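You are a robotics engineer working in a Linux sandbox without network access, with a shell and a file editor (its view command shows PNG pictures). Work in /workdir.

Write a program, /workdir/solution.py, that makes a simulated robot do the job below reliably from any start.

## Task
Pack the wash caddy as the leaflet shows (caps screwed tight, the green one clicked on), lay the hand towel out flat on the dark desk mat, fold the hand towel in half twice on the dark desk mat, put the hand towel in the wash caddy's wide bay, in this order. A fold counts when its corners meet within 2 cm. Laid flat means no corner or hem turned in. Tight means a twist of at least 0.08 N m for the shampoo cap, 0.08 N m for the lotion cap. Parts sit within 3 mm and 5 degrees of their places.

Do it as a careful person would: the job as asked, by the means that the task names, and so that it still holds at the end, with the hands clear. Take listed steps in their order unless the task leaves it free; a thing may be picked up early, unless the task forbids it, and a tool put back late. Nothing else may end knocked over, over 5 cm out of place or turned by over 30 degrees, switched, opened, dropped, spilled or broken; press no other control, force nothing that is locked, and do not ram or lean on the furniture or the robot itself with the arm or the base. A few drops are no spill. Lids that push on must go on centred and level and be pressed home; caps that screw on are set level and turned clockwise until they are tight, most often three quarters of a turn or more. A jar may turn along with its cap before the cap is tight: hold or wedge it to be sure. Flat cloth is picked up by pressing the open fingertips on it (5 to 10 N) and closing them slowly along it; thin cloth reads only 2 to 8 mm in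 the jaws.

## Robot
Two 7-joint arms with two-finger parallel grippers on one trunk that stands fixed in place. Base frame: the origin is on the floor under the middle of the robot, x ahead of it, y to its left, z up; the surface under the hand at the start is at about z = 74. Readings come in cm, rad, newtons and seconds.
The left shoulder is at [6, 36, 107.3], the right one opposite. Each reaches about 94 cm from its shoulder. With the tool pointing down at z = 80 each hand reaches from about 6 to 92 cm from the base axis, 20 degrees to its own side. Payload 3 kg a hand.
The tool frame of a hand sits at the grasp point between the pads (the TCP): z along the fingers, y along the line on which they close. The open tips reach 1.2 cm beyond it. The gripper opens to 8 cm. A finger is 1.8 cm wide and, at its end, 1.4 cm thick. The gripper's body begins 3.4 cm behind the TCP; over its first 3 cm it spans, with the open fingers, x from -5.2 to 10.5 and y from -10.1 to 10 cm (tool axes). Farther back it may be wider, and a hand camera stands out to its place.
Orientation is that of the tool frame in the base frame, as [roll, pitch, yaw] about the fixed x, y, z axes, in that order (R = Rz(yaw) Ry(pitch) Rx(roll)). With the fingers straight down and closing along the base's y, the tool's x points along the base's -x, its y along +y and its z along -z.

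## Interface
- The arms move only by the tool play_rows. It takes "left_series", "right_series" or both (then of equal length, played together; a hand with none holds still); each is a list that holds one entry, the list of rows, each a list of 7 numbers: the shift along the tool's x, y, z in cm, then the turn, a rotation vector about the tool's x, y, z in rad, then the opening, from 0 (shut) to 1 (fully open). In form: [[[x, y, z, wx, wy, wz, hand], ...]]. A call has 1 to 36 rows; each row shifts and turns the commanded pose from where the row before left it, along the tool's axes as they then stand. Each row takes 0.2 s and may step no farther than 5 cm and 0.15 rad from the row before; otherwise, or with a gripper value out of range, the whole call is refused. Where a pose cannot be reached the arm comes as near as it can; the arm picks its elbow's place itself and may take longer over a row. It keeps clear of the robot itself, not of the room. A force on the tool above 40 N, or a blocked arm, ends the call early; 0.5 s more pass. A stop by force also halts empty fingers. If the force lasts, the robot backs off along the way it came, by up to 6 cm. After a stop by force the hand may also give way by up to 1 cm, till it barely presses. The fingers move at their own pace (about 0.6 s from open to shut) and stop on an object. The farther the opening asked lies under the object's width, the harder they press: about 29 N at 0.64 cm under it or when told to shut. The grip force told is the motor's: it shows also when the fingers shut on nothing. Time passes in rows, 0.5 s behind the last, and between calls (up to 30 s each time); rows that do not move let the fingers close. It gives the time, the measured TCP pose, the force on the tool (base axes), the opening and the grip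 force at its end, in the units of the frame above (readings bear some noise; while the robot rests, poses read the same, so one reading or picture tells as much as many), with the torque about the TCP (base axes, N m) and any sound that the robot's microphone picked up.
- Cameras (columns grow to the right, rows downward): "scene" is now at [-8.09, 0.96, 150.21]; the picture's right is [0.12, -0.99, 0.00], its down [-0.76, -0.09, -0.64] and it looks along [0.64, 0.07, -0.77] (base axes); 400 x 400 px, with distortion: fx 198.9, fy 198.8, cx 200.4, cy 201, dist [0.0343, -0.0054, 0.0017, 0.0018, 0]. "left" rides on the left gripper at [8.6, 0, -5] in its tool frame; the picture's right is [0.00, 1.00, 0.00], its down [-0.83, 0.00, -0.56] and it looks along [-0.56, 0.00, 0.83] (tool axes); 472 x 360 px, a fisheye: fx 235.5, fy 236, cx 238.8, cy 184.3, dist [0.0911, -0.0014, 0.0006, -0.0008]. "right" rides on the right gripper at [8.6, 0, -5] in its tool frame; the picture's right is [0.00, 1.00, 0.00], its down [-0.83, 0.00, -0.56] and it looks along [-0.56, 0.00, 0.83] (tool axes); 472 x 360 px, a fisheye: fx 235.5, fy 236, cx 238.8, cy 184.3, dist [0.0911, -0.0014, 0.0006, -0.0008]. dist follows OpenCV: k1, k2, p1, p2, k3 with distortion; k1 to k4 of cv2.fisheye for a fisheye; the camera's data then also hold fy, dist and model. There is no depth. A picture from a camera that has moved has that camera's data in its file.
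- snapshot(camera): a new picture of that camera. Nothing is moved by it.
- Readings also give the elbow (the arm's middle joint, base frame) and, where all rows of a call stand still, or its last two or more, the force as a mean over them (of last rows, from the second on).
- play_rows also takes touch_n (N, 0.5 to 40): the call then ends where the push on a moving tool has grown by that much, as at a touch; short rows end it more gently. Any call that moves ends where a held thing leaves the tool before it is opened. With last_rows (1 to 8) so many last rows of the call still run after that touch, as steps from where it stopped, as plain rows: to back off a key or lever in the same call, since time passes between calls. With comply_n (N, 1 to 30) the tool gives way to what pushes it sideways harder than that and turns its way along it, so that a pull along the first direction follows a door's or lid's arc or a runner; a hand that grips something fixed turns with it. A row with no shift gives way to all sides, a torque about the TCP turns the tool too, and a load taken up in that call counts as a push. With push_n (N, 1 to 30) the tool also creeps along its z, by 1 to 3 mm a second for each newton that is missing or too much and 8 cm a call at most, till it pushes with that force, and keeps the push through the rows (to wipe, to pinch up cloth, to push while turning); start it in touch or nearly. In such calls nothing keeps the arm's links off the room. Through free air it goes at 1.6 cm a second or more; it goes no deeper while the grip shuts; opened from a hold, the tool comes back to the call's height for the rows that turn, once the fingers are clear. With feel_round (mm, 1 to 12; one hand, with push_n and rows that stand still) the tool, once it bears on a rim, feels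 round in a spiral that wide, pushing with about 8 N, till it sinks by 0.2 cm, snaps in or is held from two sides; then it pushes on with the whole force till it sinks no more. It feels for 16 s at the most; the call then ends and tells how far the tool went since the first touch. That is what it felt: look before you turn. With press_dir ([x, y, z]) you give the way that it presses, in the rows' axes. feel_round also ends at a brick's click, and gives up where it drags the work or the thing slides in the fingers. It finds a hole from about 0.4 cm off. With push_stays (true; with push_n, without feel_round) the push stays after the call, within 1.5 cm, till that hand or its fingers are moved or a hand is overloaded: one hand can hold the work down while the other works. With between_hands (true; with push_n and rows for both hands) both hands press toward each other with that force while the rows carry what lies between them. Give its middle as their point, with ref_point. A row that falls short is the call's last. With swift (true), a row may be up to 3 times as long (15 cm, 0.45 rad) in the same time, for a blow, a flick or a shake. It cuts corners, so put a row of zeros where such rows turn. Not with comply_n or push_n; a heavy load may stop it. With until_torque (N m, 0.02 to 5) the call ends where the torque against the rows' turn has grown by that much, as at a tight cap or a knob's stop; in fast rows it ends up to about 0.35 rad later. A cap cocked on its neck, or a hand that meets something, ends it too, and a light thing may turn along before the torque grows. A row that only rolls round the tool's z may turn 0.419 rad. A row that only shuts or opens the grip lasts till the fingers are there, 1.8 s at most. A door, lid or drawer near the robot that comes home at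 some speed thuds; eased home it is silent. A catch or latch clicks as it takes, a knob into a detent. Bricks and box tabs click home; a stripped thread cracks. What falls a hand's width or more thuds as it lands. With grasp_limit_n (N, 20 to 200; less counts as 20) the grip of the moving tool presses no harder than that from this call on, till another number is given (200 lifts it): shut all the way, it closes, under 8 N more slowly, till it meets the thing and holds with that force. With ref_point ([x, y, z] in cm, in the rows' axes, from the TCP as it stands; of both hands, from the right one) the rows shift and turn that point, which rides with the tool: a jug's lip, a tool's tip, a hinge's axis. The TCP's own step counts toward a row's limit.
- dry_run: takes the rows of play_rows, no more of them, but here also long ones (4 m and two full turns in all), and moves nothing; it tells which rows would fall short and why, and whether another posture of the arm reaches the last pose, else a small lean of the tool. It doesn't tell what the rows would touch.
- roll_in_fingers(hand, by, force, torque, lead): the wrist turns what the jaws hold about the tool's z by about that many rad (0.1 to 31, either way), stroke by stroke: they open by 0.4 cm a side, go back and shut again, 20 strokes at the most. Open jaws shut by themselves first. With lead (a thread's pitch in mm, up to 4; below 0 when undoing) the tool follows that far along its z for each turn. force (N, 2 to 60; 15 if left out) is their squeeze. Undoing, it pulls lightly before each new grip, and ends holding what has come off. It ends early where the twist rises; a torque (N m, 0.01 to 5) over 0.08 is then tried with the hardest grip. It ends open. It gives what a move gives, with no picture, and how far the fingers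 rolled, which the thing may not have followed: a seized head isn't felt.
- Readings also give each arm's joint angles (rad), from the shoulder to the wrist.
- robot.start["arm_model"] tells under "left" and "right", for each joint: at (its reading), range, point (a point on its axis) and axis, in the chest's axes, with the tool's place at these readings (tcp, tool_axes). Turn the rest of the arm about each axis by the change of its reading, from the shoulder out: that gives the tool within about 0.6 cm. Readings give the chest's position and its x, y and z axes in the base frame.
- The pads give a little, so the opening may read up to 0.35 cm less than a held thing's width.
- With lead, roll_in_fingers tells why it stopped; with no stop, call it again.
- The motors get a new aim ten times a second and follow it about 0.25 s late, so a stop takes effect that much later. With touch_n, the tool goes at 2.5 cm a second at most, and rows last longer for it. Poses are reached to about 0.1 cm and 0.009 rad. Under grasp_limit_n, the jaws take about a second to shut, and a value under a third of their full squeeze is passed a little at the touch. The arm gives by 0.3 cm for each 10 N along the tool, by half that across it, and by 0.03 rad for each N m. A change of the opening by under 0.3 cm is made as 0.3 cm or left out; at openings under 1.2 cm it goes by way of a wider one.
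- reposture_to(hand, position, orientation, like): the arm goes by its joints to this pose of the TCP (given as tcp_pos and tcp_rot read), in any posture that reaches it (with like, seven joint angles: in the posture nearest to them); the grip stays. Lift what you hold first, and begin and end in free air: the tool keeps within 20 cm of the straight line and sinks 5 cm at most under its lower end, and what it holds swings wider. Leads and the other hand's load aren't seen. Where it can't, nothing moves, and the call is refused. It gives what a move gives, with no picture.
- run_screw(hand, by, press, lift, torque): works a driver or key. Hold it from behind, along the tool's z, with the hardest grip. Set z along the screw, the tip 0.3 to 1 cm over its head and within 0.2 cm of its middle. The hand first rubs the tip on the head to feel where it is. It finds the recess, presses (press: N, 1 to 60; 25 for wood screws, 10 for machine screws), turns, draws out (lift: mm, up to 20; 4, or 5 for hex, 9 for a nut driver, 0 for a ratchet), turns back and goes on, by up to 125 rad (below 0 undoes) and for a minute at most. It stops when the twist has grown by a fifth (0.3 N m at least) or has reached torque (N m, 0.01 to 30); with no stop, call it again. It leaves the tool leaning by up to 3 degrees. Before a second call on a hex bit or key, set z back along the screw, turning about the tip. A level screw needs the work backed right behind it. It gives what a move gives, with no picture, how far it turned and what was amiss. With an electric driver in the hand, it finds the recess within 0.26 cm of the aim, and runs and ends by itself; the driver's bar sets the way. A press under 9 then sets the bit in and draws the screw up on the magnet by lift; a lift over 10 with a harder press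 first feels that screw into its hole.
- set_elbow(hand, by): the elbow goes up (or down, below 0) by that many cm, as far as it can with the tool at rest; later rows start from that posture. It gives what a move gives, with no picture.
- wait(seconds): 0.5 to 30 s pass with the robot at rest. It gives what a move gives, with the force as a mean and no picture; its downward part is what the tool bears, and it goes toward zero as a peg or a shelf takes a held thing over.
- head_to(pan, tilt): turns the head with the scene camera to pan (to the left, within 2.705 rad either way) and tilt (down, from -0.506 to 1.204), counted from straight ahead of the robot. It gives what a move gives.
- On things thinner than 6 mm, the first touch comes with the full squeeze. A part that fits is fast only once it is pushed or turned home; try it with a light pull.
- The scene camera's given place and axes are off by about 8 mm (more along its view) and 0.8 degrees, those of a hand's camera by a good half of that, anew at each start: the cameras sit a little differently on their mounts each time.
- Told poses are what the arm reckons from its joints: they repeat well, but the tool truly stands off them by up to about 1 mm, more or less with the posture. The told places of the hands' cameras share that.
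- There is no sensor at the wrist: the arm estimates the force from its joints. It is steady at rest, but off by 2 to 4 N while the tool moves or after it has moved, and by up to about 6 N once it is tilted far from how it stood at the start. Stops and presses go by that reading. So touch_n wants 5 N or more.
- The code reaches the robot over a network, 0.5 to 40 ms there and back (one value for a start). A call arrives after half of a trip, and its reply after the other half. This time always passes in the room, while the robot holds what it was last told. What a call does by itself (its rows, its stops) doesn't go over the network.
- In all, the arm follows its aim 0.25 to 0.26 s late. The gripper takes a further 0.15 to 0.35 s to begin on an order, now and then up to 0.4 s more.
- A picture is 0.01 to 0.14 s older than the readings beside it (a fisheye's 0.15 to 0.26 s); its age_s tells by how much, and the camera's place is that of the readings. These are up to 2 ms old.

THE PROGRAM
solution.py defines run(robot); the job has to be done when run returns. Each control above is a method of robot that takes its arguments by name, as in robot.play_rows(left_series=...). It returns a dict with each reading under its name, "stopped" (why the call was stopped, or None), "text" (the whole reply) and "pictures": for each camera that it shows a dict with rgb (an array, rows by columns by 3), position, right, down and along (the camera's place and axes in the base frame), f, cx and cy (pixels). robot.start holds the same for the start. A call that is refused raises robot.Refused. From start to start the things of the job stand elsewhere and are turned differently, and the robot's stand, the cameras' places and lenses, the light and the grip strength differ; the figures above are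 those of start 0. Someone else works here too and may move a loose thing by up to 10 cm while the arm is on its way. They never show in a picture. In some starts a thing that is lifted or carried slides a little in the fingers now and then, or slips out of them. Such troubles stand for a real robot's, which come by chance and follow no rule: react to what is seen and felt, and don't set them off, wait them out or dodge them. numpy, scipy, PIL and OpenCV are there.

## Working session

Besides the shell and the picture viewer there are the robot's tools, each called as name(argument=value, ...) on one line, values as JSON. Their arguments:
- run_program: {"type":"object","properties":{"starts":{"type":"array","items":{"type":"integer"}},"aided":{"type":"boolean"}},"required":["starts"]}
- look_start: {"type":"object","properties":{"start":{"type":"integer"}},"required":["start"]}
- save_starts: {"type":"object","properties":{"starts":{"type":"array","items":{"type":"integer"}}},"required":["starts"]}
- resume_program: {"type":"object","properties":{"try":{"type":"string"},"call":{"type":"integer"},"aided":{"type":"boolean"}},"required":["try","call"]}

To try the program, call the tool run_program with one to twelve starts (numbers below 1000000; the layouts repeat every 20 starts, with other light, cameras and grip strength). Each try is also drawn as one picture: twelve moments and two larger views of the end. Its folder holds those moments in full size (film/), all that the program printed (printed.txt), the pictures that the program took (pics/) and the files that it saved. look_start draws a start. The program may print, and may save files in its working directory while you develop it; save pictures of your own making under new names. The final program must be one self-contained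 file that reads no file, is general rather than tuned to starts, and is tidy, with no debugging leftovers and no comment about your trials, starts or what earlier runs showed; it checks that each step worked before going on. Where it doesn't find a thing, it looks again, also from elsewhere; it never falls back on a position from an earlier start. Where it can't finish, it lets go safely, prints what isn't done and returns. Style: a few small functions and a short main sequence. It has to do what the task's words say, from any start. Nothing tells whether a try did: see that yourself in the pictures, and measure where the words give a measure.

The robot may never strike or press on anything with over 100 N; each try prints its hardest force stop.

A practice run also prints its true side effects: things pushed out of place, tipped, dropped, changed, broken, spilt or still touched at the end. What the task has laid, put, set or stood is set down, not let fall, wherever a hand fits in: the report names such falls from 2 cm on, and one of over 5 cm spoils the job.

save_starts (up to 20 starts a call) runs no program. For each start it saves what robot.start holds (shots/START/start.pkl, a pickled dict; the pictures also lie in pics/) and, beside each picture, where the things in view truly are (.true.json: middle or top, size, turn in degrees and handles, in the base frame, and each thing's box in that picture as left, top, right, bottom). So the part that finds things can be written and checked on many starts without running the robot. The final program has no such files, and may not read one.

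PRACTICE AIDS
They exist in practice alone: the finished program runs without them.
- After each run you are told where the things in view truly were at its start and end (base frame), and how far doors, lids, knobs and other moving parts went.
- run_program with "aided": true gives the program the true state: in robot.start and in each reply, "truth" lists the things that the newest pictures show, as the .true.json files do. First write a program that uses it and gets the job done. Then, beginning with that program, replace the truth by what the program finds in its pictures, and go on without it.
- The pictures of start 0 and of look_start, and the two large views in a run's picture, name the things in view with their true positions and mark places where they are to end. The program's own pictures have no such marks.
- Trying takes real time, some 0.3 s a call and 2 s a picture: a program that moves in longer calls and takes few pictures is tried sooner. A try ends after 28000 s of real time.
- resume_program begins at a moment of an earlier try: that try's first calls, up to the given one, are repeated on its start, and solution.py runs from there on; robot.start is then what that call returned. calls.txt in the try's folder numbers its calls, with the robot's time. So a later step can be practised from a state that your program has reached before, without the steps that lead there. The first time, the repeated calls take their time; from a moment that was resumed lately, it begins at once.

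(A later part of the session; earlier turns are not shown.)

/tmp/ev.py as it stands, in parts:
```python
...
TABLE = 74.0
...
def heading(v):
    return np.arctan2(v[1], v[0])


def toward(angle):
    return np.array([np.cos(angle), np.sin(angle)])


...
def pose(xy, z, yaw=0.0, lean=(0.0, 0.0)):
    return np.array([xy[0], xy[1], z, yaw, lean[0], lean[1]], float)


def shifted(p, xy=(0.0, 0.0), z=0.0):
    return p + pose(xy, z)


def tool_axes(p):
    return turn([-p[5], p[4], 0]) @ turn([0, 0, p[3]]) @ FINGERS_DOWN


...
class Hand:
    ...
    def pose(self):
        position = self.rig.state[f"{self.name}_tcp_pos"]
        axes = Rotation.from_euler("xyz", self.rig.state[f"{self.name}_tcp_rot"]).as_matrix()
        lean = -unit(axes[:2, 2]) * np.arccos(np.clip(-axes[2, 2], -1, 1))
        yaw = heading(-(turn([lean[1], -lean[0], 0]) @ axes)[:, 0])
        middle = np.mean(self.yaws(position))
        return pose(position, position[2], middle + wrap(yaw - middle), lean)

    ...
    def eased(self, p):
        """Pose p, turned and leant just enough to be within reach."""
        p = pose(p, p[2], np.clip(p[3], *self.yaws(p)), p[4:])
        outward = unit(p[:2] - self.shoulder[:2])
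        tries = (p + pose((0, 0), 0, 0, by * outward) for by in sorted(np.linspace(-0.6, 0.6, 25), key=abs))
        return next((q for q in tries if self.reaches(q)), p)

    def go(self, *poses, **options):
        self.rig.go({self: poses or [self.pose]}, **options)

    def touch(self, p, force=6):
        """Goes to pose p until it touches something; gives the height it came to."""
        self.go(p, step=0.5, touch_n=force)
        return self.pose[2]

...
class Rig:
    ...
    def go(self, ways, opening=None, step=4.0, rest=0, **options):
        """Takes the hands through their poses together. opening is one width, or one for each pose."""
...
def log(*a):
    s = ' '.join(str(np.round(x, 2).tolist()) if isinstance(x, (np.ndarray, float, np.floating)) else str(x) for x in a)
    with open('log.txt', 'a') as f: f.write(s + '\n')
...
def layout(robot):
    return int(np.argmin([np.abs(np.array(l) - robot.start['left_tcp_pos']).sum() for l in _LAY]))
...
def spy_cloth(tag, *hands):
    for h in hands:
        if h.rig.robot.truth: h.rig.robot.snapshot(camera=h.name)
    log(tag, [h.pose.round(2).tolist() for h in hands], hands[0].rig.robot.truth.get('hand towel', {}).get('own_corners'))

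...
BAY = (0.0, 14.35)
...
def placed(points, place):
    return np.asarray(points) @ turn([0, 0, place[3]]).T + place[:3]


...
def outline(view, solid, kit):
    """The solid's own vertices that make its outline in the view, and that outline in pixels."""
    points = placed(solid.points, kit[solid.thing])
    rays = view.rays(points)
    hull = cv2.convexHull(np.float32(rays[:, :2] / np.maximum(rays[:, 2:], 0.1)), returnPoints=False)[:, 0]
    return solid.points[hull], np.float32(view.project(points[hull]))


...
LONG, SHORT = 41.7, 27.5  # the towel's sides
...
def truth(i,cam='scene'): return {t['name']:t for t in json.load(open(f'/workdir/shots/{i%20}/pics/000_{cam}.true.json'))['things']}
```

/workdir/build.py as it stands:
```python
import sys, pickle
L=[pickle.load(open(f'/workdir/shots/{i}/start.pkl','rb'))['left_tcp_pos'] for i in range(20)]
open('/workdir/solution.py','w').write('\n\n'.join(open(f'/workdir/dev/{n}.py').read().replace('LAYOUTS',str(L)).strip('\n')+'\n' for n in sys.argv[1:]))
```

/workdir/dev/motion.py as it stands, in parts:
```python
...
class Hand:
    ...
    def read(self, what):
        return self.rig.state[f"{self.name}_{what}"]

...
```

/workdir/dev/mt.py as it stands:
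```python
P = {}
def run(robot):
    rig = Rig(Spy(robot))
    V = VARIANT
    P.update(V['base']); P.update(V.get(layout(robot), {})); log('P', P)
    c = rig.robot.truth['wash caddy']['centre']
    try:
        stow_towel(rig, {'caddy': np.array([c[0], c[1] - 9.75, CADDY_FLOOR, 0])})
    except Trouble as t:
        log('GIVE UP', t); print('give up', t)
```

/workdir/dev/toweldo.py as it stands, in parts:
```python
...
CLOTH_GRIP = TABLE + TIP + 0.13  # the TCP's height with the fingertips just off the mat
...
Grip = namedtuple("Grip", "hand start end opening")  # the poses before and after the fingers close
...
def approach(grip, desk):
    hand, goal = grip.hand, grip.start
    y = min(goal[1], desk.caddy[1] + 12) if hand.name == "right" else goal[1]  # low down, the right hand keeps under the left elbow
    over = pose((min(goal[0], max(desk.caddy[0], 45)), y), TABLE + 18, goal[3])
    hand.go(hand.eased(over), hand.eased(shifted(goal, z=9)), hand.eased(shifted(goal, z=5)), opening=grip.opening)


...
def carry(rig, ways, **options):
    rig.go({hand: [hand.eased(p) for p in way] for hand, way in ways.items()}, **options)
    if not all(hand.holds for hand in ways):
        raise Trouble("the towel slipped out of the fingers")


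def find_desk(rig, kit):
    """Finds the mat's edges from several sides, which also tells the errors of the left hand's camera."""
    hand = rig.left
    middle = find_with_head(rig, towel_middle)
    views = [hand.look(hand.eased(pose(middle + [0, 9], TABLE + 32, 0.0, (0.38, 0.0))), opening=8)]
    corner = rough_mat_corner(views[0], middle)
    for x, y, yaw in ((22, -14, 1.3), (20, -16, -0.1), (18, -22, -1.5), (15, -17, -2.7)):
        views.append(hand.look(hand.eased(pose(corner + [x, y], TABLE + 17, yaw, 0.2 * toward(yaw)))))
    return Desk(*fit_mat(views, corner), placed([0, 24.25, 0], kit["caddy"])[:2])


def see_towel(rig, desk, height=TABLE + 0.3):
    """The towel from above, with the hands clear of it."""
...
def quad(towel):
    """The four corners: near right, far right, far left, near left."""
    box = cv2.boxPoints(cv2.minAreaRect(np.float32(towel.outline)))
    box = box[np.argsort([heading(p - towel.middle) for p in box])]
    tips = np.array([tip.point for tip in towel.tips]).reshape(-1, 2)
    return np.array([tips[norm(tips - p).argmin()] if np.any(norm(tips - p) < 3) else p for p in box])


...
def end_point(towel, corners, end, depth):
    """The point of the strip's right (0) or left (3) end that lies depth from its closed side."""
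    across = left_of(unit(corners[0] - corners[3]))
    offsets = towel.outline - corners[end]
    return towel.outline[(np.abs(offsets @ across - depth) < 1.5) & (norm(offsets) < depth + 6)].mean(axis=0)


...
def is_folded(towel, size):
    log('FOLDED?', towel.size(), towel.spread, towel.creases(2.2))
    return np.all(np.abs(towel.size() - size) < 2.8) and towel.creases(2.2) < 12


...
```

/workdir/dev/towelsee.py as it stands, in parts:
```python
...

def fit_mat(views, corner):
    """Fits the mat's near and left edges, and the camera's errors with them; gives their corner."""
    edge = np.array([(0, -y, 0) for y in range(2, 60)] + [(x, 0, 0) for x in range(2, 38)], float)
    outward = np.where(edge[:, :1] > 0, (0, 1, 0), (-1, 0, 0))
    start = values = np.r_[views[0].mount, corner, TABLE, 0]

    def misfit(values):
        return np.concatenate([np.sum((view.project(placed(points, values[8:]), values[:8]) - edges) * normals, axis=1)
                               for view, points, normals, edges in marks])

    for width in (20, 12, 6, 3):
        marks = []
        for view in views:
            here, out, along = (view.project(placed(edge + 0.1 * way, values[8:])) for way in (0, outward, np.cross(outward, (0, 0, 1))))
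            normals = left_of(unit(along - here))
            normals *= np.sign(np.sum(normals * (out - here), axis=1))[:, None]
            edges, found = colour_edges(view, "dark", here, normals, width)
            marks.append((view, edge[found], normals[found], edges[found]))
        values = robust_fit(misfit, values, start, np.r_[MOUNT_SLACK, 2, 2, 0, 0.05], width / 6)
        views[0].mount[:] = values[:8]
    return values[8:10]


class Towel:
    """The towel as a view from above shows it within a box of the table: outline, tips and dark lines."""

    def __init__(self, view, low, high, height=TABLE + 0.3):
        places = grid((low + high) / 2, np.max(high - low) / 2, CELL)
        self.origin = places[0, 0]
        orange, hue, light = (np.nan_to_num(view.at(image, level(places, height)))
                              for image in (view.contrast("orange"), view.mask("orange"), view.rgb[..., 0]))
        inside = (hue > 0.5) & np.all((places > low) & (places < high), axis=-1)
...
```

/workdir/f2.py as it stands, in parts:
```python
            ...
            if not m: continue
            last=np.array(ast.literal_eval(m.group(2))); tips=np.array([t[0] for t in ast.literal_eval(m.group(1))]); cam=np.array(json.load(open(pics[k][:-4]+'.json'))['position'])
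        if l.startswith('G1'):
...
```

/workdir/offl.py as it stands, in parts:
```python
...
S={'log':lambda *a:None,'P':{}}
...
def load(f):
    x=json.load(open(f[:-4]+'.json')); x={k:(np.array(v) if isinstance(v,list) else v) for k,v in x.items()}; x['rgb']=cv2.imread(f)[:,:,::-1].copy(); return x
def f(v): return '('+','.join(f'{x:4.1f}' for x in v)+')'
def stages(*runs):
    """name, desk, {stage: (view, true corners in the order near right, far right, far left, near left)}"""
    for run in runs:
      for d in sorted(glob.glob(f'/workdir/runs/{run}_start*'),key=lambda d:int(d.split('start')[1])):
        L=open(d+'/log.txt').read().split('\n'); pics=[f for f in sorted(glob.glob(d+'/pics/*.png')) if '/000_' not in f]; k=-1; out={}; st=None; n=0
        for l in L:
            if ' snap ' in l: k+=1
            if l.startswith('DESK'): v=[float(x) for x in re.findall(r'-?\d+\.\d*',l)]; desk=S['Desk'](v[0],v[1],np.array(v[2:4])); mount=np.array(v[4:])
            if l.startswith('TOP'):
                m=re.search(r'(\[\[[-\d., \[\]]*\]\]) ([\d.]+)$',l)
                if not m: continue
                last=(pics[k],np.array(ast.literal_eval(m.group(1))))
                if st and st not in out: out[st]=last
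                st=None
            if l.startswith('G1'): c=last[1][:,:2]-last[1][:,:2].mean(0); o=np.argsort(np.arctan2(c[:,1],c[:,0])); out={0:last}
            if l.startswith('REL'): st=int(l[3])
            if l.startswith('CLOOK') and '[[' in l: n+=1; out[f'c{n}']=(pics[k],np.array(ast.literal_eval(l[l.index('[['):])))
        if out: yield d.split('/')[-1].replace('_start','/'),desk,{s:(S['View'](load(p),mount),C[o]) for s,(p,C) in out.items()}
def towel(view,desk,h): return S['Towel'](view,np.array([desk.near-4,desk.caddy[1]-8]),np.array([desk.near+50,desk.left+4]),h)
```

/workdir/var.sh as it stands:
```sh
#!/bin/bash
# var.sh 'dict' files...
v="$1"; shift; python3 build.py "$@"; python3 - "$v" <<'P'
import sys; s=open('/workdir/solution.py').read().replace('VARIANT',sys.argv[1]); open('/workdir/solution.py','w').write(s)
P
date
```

```bash
cd /workdir; for r in 017 018 022 023 024; do echo run $r $(grep -h '^P ' runs/${r}_start*/log.txt | head -1 | cut -c1-200); python3 st.py $r | grep F1 | sed -E 's/flat\([^)]*\) //; s/\[[^]]*\]/!/g; s/\| F3.*//' | cut -c1-150; done
```

```text
run 017 P {'slack': 1.0, 'spread': 0, 'short1': 3.0, 'lean1': 0, 'z1': 3.3, 'sweep1': 3, 'in2': 4.5, 'short2': 4.4, 'lat2': 0, 'z2': 5, 'lean2': 0.55, 'in3': 4.5, 'dir3': 1, 'z3': 3.6}
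0 tdh! sk-0.9 F1 R(-0.3,0.1,2.5) L(-1.1,-0.5,0.9) | F2 C(0.5,0.1)B(-0.6,-0.1)A(0.7,1.6) z2.4 M2.1
4 tdh!h sk-0.4 F1 R(0.7,-0.4,2.1) L(-0.4,-0.2,1.0) | F2 C(1.2,-0.2)B(0.6,-0.6)A(1.5,1.4) z2.0 M2.2 
6 tdh! sk-0.5 F1 R(1.6,0.4,2.1) L(0.0,-0.1,0.9) | F2 C(2.0,0.4)B(2.7,0.6)A(1.6,1.9) z2.6 M2.8
8 tdh! sk-0.6 F1 R(0.2,0.6,2.6) L(-0.9,-0.7,0.9) | F2 C(1.2,0.6)B(0.6,0.5)A(1.6,1.6) z2.6 M2.3
9 tdtdh sk0.0 F1 R(0.2,0.1,2.4) L(-0.2,0.0,2.2) | F2 C(0.8,0.0)B(0.3,0.6)A(0.4,2.1) z2.5 M2.1 
13 tdh sk0.1 F1 R(-0.0,0.1,2.4) L(-0.1,-0.3,0.9) | F2 C(0.7,-0.1)B(0.4,-0.6)A(1.0,0.9) z2.3 M1.6 
18 tdh sk-0.2 F1 R(0.7,0.2,2.6) L(0.8,-0.5,0.7) | F2 C(1.5,0.1)B(0.8,0.3)A(0.3,1.6) z2.5 M1.9 
run 018 P {'slack': 0.4, 'spread': 0.6, 'shift1': 0.8, 'short1': 3.6, 'z1': 3.0, 'open1': 4, 'sweep1': ((0, 2.6), (6, 2.5), (7, 7)), 'in2': 4.5, 'short2': 3.8, 'lat2': 0.3, 'z2': 5, 'lean2': 0.55, 'from3': -1
1 tdh sk-0.5 F1 R(0.0,-1.3,1.6) L(-0.3,-0.8,0.9) | F2 C(0.1,-1.3)B(-2.8,-0.4)A(-2.4,0.6) z1.9 M3.1 
2 tdh sk-0.2 F1 R(-0.4,-1.0,1.8) L(0.1,-1.2,1.0) | F2 C(-0.3,-0.9)B(-1.1,0.4)A(-0.9,1.6) z2.6 M2.6 
3 tdh sk-0.6 F1 R(-1.0,-0.7,1.8) L(0.2,-0.5,1.3) | F2 C(-0.8,-0.8)B(6.6,0.6)A(6.8,1.3) z0.9 M7.8 
4 tdh sk-0.5 F1 R(-0.5,-0.8,1.7) L(0.5,-1.3,0.7) | F2 C(-0.3,-0.8)B(0.7,-0.5)A(0.9,0.5) z2.1 M1.8 
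6 tdh! sk-0.5 F1 R(0.2,-0.6,1.7) L(0.9,-0.9,1.0)
7 tdh sk-0.4 F1 R(0.0,-0.7,1.7) L(0.9,-1.6,0.9) | F2 C(0.1,-0.8)B(0.2,0.2)A(-0.5,0.9) z2.8 M1.8 
9 tdtdh sk-0.3 F1 R(-0.7,-0.4,1.9) L(-1.2,-1.6,1.1) | F2 C(-0.6,-0.5)B(-2.4,1.4)A(-0.9,1.7) z1.8 M2.8 
18 t!tdhh sk0.4 F1 R(-0.3,-1.0,1.2) L(0.4,-1.2,1.9) | F2 C(-0.4,-1.1)B(-0.5,1.1)A(-1.0,0.9) z1.8 M2.2 
19 tdh sk-0.5 F1 R(-1.0,-0.6,1.9) L(-1.9,-1.0,0.9) | F2 C(-0.7,-0.6)B(-2.4,0.5)A(-0.5,0.9) z1.9 M2.5 
run 022 P {'slack': 0.4, 'lays': 1, 'dab': 1, 'lean1': 0, 'spread': 0.3, 'shift1': 0.8, 'short1': 3.6, 'z1': 3.0, 'open1': 5, 'in2': 9.3, 'short2': 3.4, 'lat2': 0.5, 'z2': 5, 'lean2': 0.55, 'o3': 8, 'd3': 2.5
0 tdh sk-0.9 F1 R(-1.0,-0.6,2.8) L(-1.2,-1.1,1.0) | F2 C(-0.2,-0.6)B(-2.3,-1.4)A(0.2,-0.2) z1.4 M2.8 
2 tdhh sk0.2 F1 R(-0.6,0.3,2.0) L(-1.0,-1.5,2.0) | F2 C(-0.5,0.3)B(-1.0,0.4)A(-0.4,0.1) z2.1 M1.1 
4 tdhh sk0.2 F1 R(-0.6,-0.7,1.2) L(-0.2,-0.7,2.4) | F2 C(-0.5,-0.8)B(-0.1,-0.5)A(-0.2,-0.3) z2.2 M0.9 
6 tdh sk-0.7 F1 R(-0.3,-1.0,2.1) L(-0.3,-1.1,1.2) | F2 C(-0.1,-0.8)B(-0.7,-1.3)A(-0.1,-0.2) z2.5 M1.5 
8 th!d!dh sk0.7 F1 R(-0.9,-0.9,1.3) L(0.1,-1.1,2.5) | F2 C(-0.7,-0.9)B(-0.7,-0.7)A(-1.9,0.1) z1.9 M1.9 
13 t!tdhh sk0.3 F1 R(-1.4,0.8,1.9) L(-0.9,-1.7,1.9) | F2 C(-1.2,0.8)B(-0.9,0.5)A(-0.3,0.3) z1.4 M1.4 
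18 tdhh sk-0.0 F1 R(-0.7,-0.1,1.6) L(-0.8,-1.7,2.2) | F2 C(-0.6,0.0)B(-0.9,0.2)A(-0.4,0.1) z2.2 M0.9 
19 tdt!td!dtdh! sk-0.6 F1 R(-1.4,0.2,2.8) L(-0.3,-2.0,1.7) | F2 C(-0.3,0.1)B(-0.1,1.3)A(-0.0,0.9) z2.2 M1.3
run 023 P {'aside': 0.2, 'slack': 0.4, 'firm': 0.5, 'lays': 2, 'lean1': 0, 'spread': 0, 'shift1': 0.8, 'short1': 3.3, 'twist1': 0.3, 'z1': 3.0, 'open1': 5, 'in2': 9.3, 'short2': 3.4, 'lat2': 0.5, 'z2': 5, 'le
0 tdhhFFB sk0.1 F1 R(-0.6,-0.7,1.8) L(0.8,-1.4,2.3) | F2 C(-0.5,-0.8)B(-0.2,-0.2)A(-1.4,-0.3) z2.4 M1.4 
1 tdhhFFB sk-0.3 F1 R(-0.4,-0.8,1.7) L(2.0,-1.8,2.0) | F2 C(-0.4,-0.8)B(-0.0,-0.5)A(-1.9,-0.3) z2.7 M1.9 
2 tdhdhFFB sk0.1 F1 R(-0.7,-1.1,1.4) L(0.4,-1.8,2.7) | F2 C(-0.5,-1.1)B(-0.5,-0.5)A(-1.6,-0.7) z2.6 M1.7 
3 tdhh!F!F!hhFFB sk0.3 F1 R(-0.7,-0.8,1.8) L(1.4,-1.6,2.0) | F2 C(-0.6,-0.8)B(-0.6,-1.2)A(-2.3,-1.0) z2.4 M2.5 
4 tdhhFFB sk0.2 F1 R(-0.3,-0.4,1.4) L(0.9,-1.5,2.1) | F2 C(-0.3,-0.4)B(0.1,-0.2)A(-1.1,-0.2) z2.4 M1.2 
6 tdhhFFB!! sk0.2 F1 R(-0.5,-0.7,1.8) L(1.3,-1.4,2.0) | F2 C(-0.5,-0.7)B(-0.3,-0.9)A(-1.6,-0.7) z2.3 M1.7 | F2 C(-1.4,0.1)B(-4.6,-1.3)A(-10.7,-1.7) z0
7 tdhhFFB sk0.6 F1 R(-0.5,-0.7,1.5) L(0.7,-1.1,2.3) | F2 C(-0.4,-0.6)B(-0.9,-1.1)A(-1.9,-0.9) z2.3 M2.1 
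8 tdfhhFFB sk0.3 F1 R(-0.5,-0.7,2.3) L(1.3,-1.8,1.9) | F2 C(-0.2,-0.8)B(-0.1,-0.6)A(-1.4,-0.6) z2.3 M1.6 
9 tdhhFFB sk0.4 F1 R(-0.7,-0.3,1.8) L(0.7,-1.2,2.1) | F2 C(-0.6,-0.4)B(-0.8,-0.4)A(-1.8,-0.3) z2.3 M1.8 
13 tdhhFFB sk0.1 F1 R(-0.7,-0.9,1.3) L(0.5,-1.0,2.5) | F2 C(-0.6,-0.8)B(-0.6,-0.7)A(-1.3,-0.1) z2.4 M1.3 
18 tdh!h!hFFB sk-0.2 F1 R(-1.0,-0.7,2.6) L(0.2,-1.4,2.1) | F2 C(-0.1,-0.8)B(-0.6,-0.8)A(-1.2,-0.3) z2.4 M1.2 
19 tdhhFFB!! sk0.4 F1 R(-0.1,-0.4,1.7) L(0.4,-0.7,1.8) | F2 C(-0.1,-0.4)B(0.1,-1.0)A(-0.2,-0.5) z2.5 M1.0 
run 024 P {'aside': 0.2, 'slack': 0.4, 'firm': 1.7, 'lays': 2, 'lean1': 0, 'spread': 0, 'shift1': 0.8, 'short1': 3.4, 'twist1': 0.1, 'z1': 3.0, 'open1': 5, 'in2': 9.3, 'short2': 3.4, 'lat2': 0.5, 'z2': 5, 'le
0 tdtdhhFFB sk-1.9 F1 R(-0.2,-0.0,2.2) L(-0.1,-1.3,2.0) | F2 C(-0.1,0.1)B(-1.2,-0.7)A(-0.9,0.1) z1.9 M1.3 
1 tdhdhFFB sk-0.2 F1 R(-0.2,-0.2,2.4) L(-0.4,-1.0,1.0) | F2 C(0.5,-0.3)B(-0.7,-1.1)A(-0.0,0.1) z2.3 M1.5 
2 tdhhFFB sk0.4 F1 R(-0.6,-0.1,2.0) L(0.6,-1.1,2.0) | F2 C(-0.3,-0.2)B(-0.5,-0.1)A(-1.1,-0.0) z2.0 M1.1 
3 tdhhFFB sk0.4 F1 R(-0.6,-0.5,1.5) L(1.0,-1.6,2.1) | F2 C(-0.8,-0.6)B(-0.8,-0.4)A(-2.1,-0.6) z2.3 M2.2 
4 tdhhFFB sk0.7 F1 R(-0.5,-0.1,1.6) L(0.9,-1.3,2.4) | F2 C(-0.3,-0.1)B(-0.2,-0.3)A(-1.5,-0.2) z2.5 M1.5 
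6 tdhhFFB!! sk0.2 F1 R(-1.0,-0.4,2.0) L(0.6,-1.4,2.4) | F2 C(-0.6,-0.4)B(-1.0,-0.8)A(-2.2,-0.9) z2.3 M2.4
7 tdhhFFB sk0.8 F1 R(-0.5,-0.4,1.6) L(0.2,-1.2,2.3) | F2 C(-0.6,-0.4)B(-0.4,-0.6)A(-1.0,-0.4) z2.5 M1.0 
8 tdhhFFB sk0.4 F1 R(-0.4,-0.3,1.6) L(0.6,-1.0,2.0) | F2 C(-0.4,-0.3)B(-0.6,-0.7)A(-1.0,-0.6) z2.4 M1.2 
9 tdhhFFB sk0.6 F1 R(-1.6,-0.1,0.8) L(-0.1,-1.9,2.6) | F2 C(-1.8,-0.2)B(-0.6,0.8)A(-1.2,0.1) z1.8 M1.8 
13 tdfhFFB sk0.5 F1 R(-0.6,-0.3,1.7) L(0.4,-1.1,2.0) | F2 C(-0.4,-0.2)B(-0.4,-0.6)A(-0.8,-0.2) z2.5 M0.8 
18 tdhhFFB sk0.5 F1 R(-0.4,-0.6,1.6) L(0.3,-1.4,2.2) | F2 C(-0.4,-0.6)B(-0.6,-0.4)A(-1.2,-0.5) z2.2 M1.3 
19 tdhhFFB sk-0.2 F1 R(-0.2,-0.5,1.6) L(0.2,-1.3,2.0) | F2 C(-0.2,-0.5)B(0.1,-0.8)A(-0.3,-0.5) z2.4 M0.8 
```

```bash
cd /workdir; cat > f4.py <<'E'
from offl import *
import inspect
norm,unit,left_of=S['norm'],S['unit'],S['left_of']
src=open('/workdir/dev/towelsee.py').read(); src=src[src.index('def fit_mat'):src.index('class Towel')].replace('return values[8:10]','return values[8:]')
E={0:[],1:[]}
for name,desk,G in stages('025','026'):
    if 0 not in G: continue
    d='/workdir/runs/'+name.replace('/','_start'); pics=[p for p in sorted(glob.glob(d+'/pics/*_left.png')) if '/000_' not in p][:5]; v,C=G[0]; out=name
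    for k,sl in enumerate(('0.05','0.0')):
        exec(src.replace('2, 2, 0, 0.05','2, 2, 0, '+sl),S); m=np.zeros(8); V=[S['View'](load(p),m) for p in pics]
        r=S['fit_mat'](V,np.array([desk.near,desk.left])); v.mount=m
        T=towel(v,desk,74.3); q=S['quad'](T); cam=v.camera['position']; P=cam[:2]+(C[:,:2]-cam[:2])*((cam[2]-74.3)/(cam[2]-C[:,2:])); e=q-P; c=P-P.mean(0)
        rot=np.sum(e*left_of(c))/np.sum(c*c); sc=np.sum(e*c)/np.sum(c*c); E[k].append([*e.mean(0),rot*21,sc*21]); out+=f' | yaw {r[3]:.4f} off{f(e.mean(0))} rot {rot*21:.2f} sc {sc*21:.2f}'
    print(out)
for k in E: print(np.mean(E[k],0).round(2),np.std(E[k],0).round(2))
E
python3 f4.py
```

```text
025/1 | yaw -0.0001 off( 0.1, 0.0) rot 0.01 sc 0.06 | yaw 0.0000 off( 0.1,-0.0) rot 0.01 sc 0.05
025/2 | yaw -0.0053 off( 0.0,-0.0) rot -0.24 sc -0.04 | yaw 0.0000 off( 0.0,-0.1) rot -0.12 sc 0.06
025/3 | yaw -0.0025 off(-0.1,-0.1) rot -0.01 sc 0.08 | yaw 0.0000 off(-0.1,-0.1) rot 0.05 sc 0.06
025/4 | yaw 0.0056 off(-0.0, 0.1) rot 0.22 sc 0.03 | yaw 0.0000 off( 0.0, 0.1) rot 0.14 sc -0.05
025/6 | yaw 0.0013 off(-0.0, 0.2) rot 0.12 sc 0.25 | yaw 0.0000 off(-0.0, 0.2) rot 0.11 sc 0.25
025/7 | yaw -0.0024 off( 0.1,-0.3) rot -0.05 sc 0.08 | yaw 0.0000 off( 0.0,-0.2) rot -0.03 sc 0.11
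025/8 | yaw 0.0025 off( 0.0, 0.1) rot 0.12 sc 0.23 | yaw 0.0000 off( 0.1, 0.2) rot -0.01 sc 0.15
025/9 | yaw 0.0044 off( 0.0, 0.3) rot 0.08 sc 0.28 | yaw 0.0000 off( 0.2, 0.2) rot -0.06 sc 0.19
025/13 | yaw -0.0011 off( 0.0, 0.0) rot 0.12 sc -0.04 | yaw 0.0000 off( 0.0, 0.0) rot 0.14 sc -0.02
025/18 | yaw -0.0010 off( 0.1, 0.0) rot -0.07 sc 0.13 | yaw 0.0000 off( 0.1, 0.0) rot -0.07 sc 0.13
025/19 | yaw 0.0083 off(-0.2, 0.0) rot 0.21 sc 0.12 | yaw 0.0000 off(-0.2, 0.0) rot 0.06 sc -0.01
026/40 | yaw 0.0054 off(-0.0, 0.2) rot 0.05 sc -0.03 | yaw 0.0000 off( 0.1, 0.2) rot -0.05 sc -0.06
026/41 | yaw -0.0045 off( 0.0, 0.1) rot -0.13 sc -0.18 | yaw 0.0000 off(-0.1, 0.0) rot -0.07 sc -0.19
026/43 | yaw -0.0023 off(-0.0, 0.1) rot -0.29 sc 0.07 | yaw 0.0000 off(-0.1, 0.1) rot -0.15 sc 0.11
026/45 | yaw -0.0007 off(-0.3,-0.1) rot 0.04 sc -0.04 | yaw 0.0000 off(-0.3,-0.1) rot 0.05 sc -0.05
026/46 | yaw -0.0006 off(-0.2, 0.2) rot 0.07 sc 0.14 | yaw 0.0000 off(-0.2, 0.2) rot 0.07 sc 0.14
026/49 | yaw -0.0009 off( 0.0, 0.0) rot 0.08 sc -0.05 | yaw 0.0000 off( 0.0, 0.0) rot 0.09 sc -0.02
026/50 | yaw 0.0077 off( 0.0,-0.1) rot 0.22 sc 0.12 | yaw 0.0000 off( 0.1,-0.0) rot 0.07 sc 0.03
026/51 | yaw -0.0044 off(-0.0, 0.1) rot -0.08 sc -0.04 | yaw 0.0000 off(-0.1, 0.1) rot 0.03 sc -0.06
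026/52 | yaw -0.0014 off( 0.0,-0.1) rot 0.13 sc -0.05 | yaw 0.0000 off( 0.1,-0.1) rot 0.11 sc -0.05
026/53 | yaw 0.0015 off(-0.0, 0.0) rot 0.12 sc 0.11 | yaw 0.0000 off(-0.1, 0.1) rot 0.06 sc 0.10
026/57 | yaw 0.0009 off(-0.1, 0.1) rot 0.05 sc 0.12 | yaw 0.0000 off(-0.1, 0.1) rot 0.03 sc 0.13
026/59 | yaw -0.0035 off( 0.1,-0.2) rot -0.27 sc -0.01 | yaw 0.0000 off( 0.1,-0.2) rot -0.20 sc -0.02
[-0.02  0.03  0.02  0.06] [0.1  0.13 0.14 0.11]
[-0.01  0.03  0.01  0.04] [0.11 0.13 0.09 0.1 ]
```

```bash
cd /workdir
python3 - <<'E'
s=open('dev/toweldo.py').read()
def rep(a,b):
    global s
    assert s.count(a)==1,a
    s=s.replace(a,b)
rep("(18, -22, -1.5), (15, -17, -2.7)):","(18, -22, -1.5), (15, -17, -2.7), (14, -44, -2.7)):")
rep('''    across = left_of(unit(corners[0] - corners[3]))
    offsets = towel.outline - corners[end]
    return towel.outline[(np.abs(offsets @ across - depth) < 1.5) & (norm(offsets) < depth + 6)].mean(axis=0)
''','''    inward = unit(corners[3 - end] - corners[end])
    across = left_of(unit(corners[0] - corners[3]))
    x, y = (towel.outline - corners[end]) @ across, (towel.outline - corners[end]) @ inward
    depth += np.median(x[(np.abs(x) < 4) & (np.abs(y - 4) < 2)])
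    return corners[end] + depth * across + np.median(y[(np.abs(x - depth) < 1.5) & (y < 8)]) * inward
''')
open('dev/toweldo.py','w').write(s)
open('dev/xt.py','w').write('''
def close_x(hand, start, end, opening, force, rate):
    hand.touch(shifted(start, z=-0.5), 5)
    push = {"push_n": force, "press_dir": (-tool_axes(start)[2]).tolist()}
    hand.go(rest=2 + int(max(hand.pose[2] - CLOTH_GRIP, 0) / 0.35), **push)
    start, end = hand.pose, hand.pose + end - start
    for _ in range(3):
        shares = np.minimum(np.arange(opening - hand.gap + rate, opening + 3.5 * rate, rate) / opening, 1)
        try:
            return hand.go(*(start + share * (end - start) for share in shares), opening=opening * (1 - shares), **push)
        except Trouble as trouble:
            log('SNAG', trouble)

VARS = dict(R=(2.5, 10, .5, 0, 0), P=(2.5, 20, .5, 0, 0), E=(1.0, 14, .5, 0, 0), H=(-1.5, 10, .5, .19, .3), F=(2.5, 12, 1.2, 0, 0))

def lay_packet(rig, desk, towel, middle, along, name):
    d3, force, rate, lean0, lean1 = VARS[name]
    hand, corners = rig.left, quad(towel)
    closed, other = corners[2:].mean(axis=0), corners[:2].mean(axis=0)
    way = unit(closed - other)
    heel = closed - (8 + d3) * way - P['lat3'] * left_of(way)
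    grip = Grip(hand, *(pose(heel + by * way, CLOTH_GRIP, heading(way) - np.pi / 2, lean * way) for by, lean in ((4.0, lean0), (0.5, lean1))), 8.0)
    approach(grip, desk)
    close_x(*grip, force, rate)
    hand.go(hand.eased(shifted(hand.pose, z=1.5)), step=0.75, rest=1)
    log('PINCH', [hand.gap])
    spy_cloth('G3', hand)
    here = hand.pose
    last = middle + (3 - d3) * along - P['y3'] * left_of(along)
    last = hand.eased(pose(last + 3 * along, TABLE + 3.5, heading(along) - np.pi / 2)) - pose(3 * along, 0)
    carry(rig, {hand: [pose(here[:2] - back * way, TABLE + z, here[3]) for back, z in ((2, 8.5), (6, 15.5), (7, 26))]}, step=2)
    more = 2.5 - d3
    comb = [pose(last[:2] - back * along, TABLE + z, last[3], last[4:] * (back < 9) + lean * along)
            for back, z, lean in ((18.5 + more, 26, .25), (18.5 + more, 14 + more, .25), (12 + more, 11 + more / 2, .12), (6 + more / 2, 9, 0), (0, 6.5, 0))]
    carry(rig, {hand: comb[:1]}, step=2.5, rest=2)
    spy_cloth('H3', hand)
    carry(rig, {hand: comb[1:]}, step=1.3)
    hand.touch(shifted(last, z=-1.5), 8)
    push = {"push_n": 8, "press_dir": (-tool_axes(last)[2]).tolist()}
    hand.go(rest=6, **push)
    log('VAR', name)
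    spy_cloth('REL3', hand)
    widths, here = np.linspace(hand.gap, 8, 12), hand.pose
    hand.go(*(shifted(here, (width - widths[0]) / 2 * along) for width in widths), opening=widths, rest=2, **push)
    hand.go(hand.eased(shifted(hand.pose, -1.0 * along, 6)), step=2)


def put_in_bay(rig, desk, kit, towel):
    k = P['k']
    for n in range(7):
        name = 'RPEHF'[(k + n) % 5]
        if n == 6:
            return lay_packet(rig, desk, towel, placed([*BAY, 0], kit["caddy"])[:2], toward(kit["caddy"][3]), name)
        lay_packet(rig, desk, towel, desk.caddy + [2, 13.5], toward(np.pi / 2), name)
        towel = see_towel(rig, desk, TABLE + 1.2)
        is_folded(towel, (SHORT / 2, LONG / 2))
''')
s=open('dev/mt.py').read().replace("log('P', P)","P['k'] = layout(robot); log('P', P)"); open('dev/mt.py','w').write(s)
E
./var.sh "{'base':dict(shift1=.7,short1=3.45,twist1=-.5,in2=9.3,short2=3.4,lat2=-.3,d3=2.5,lat3=2.6,y3=2.0)}" base dbg kitsee kitdo towelsee toweldo xt mt; for s in 46 59; do python3 fake.py 026 $s 2>&1 | tail -3; grep -E '^(ENDS|G2|REL2|G3|H3|REL3)' /tmp/fake/log.txt | cut -c1-100; grep -E '^(ENDS)' runs/026_start$s/log.txt; done
```

```text
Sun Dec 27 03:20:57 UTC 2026
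46 hang diagonal faint hem hem fold fold bay
ENDS [59.52, 40.31] [53.96, -1.82] [[44.85, -0.71], [58.32, -2.41], [64.42, 39.29], [50.71, 42.09]]
G2 [[58.96, 36.05, 76.33, -0.13, 0.03, 0.2]]
REL2 [[54.7, 1.52, 79.0, -0.13, -0.07, -0.55]]
G3 [[56.12, 9.11, 76.33, -0.1, 0.0, -0.0]]
H3 [[47.5, -17.0, 100.0, 0.0, 0.0, 0.25]]
REL3 [[47.5, 1.5, 76.0, 0.0, -0.0, 0.0]]
G3 [[45.88, -23.43, 76.33, 0.1, 0.0, 0.0]]
H3 [[47.5, -17.0, 100.0, -0.0, -0.0, 0.25]]
REL3 [[47.5, 3.0, 76.0, 0.0, -0.0, 0.0]]
ENDS [59.83, 40.26] [54.08, -1.81] [[44.8, -0.7], [58.34, -2.32], [64.42, 39.3], [50.63, 42.05]]
59 hang diagonal hem hem fold fold bay
ENDS [70.39, 41.48] [68.71, -0.88] [[59.58, -0.78], [73.25, -1.01], [75.13, 40.21], [61.44, 42.35]]
G2 [[70.21, 37.18, 76.33, -0.04, 0.01, 0.2]]
REL2 [[69.15, 2.51, 79.0, -0.04, -0.02, -0.55]]
G3 [[69.55, 9.73, 76.33, -0.02, 0.0, -0.0]]
H3 [[62.5, -17.0, 100.0, 0.0, 0.0, 0.25]]
REL3 [[62.5, 1.5, 76.0, -0.0, 0.0, 0.0]]
G3 [[60.43, -24.57, 76.33, 0.09, -0.13, 0.15]]
H3 [[62.5, -17.0, 100.0, -0.0, -0.0, 0.25]]
REL3 [[62.5, 1.5, 76.0, -0.0, -0.0, 0.0]]
ENDS [70.59, 41.45] [68.85, -0.89] [[59.58, -0.77], [73.25, -1.05], [75.04, 40.36], [61.39, 42.33]]
```

```bash
cd /workdir; wc -l dev/*.py solution.py; cat var.sh
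```

```text
   272 dev/base.py
    60 dev/dbg.py
    24 dev/e1.py
    52 dev/e2.py
   115 dev/e3.py
    14 dev/e4.py
     9 dev/e5.py
    19 dev/e6.py
    17 dev/e7.py
    14 dev/e8.py
    24 dev/e9.py
    33 dev/ex.py
    85 dev/fit0.py
   175 dev/kitdo.py
   137 dev/kitsee.py
     6 dev/mk.py
    14 dev/mont.py
    97 dev/motion.py
    10 dev/mt.py
     6 dev/off.py
    11 dev/offt.py
   403 dev/toweldo.py
   369 dev/toweldo_022.py
   379 dev/toweldo_025.py
   109 dev/towelsee.py
    35 dev/x1.py
    56 dev/xt.py
  1233 solution.py
  3778 total
#!/bin/bash
# var.sh 'dict' files...
v="$1"; shift; python3 build.py "$@"; python3 - "$v" <<'P'
import sys; s=open('/workdir/solution.py').read().replace('VARIANT',sys.argv[1]); open('/workdir/solution.py','w').write(s)
P
date
```

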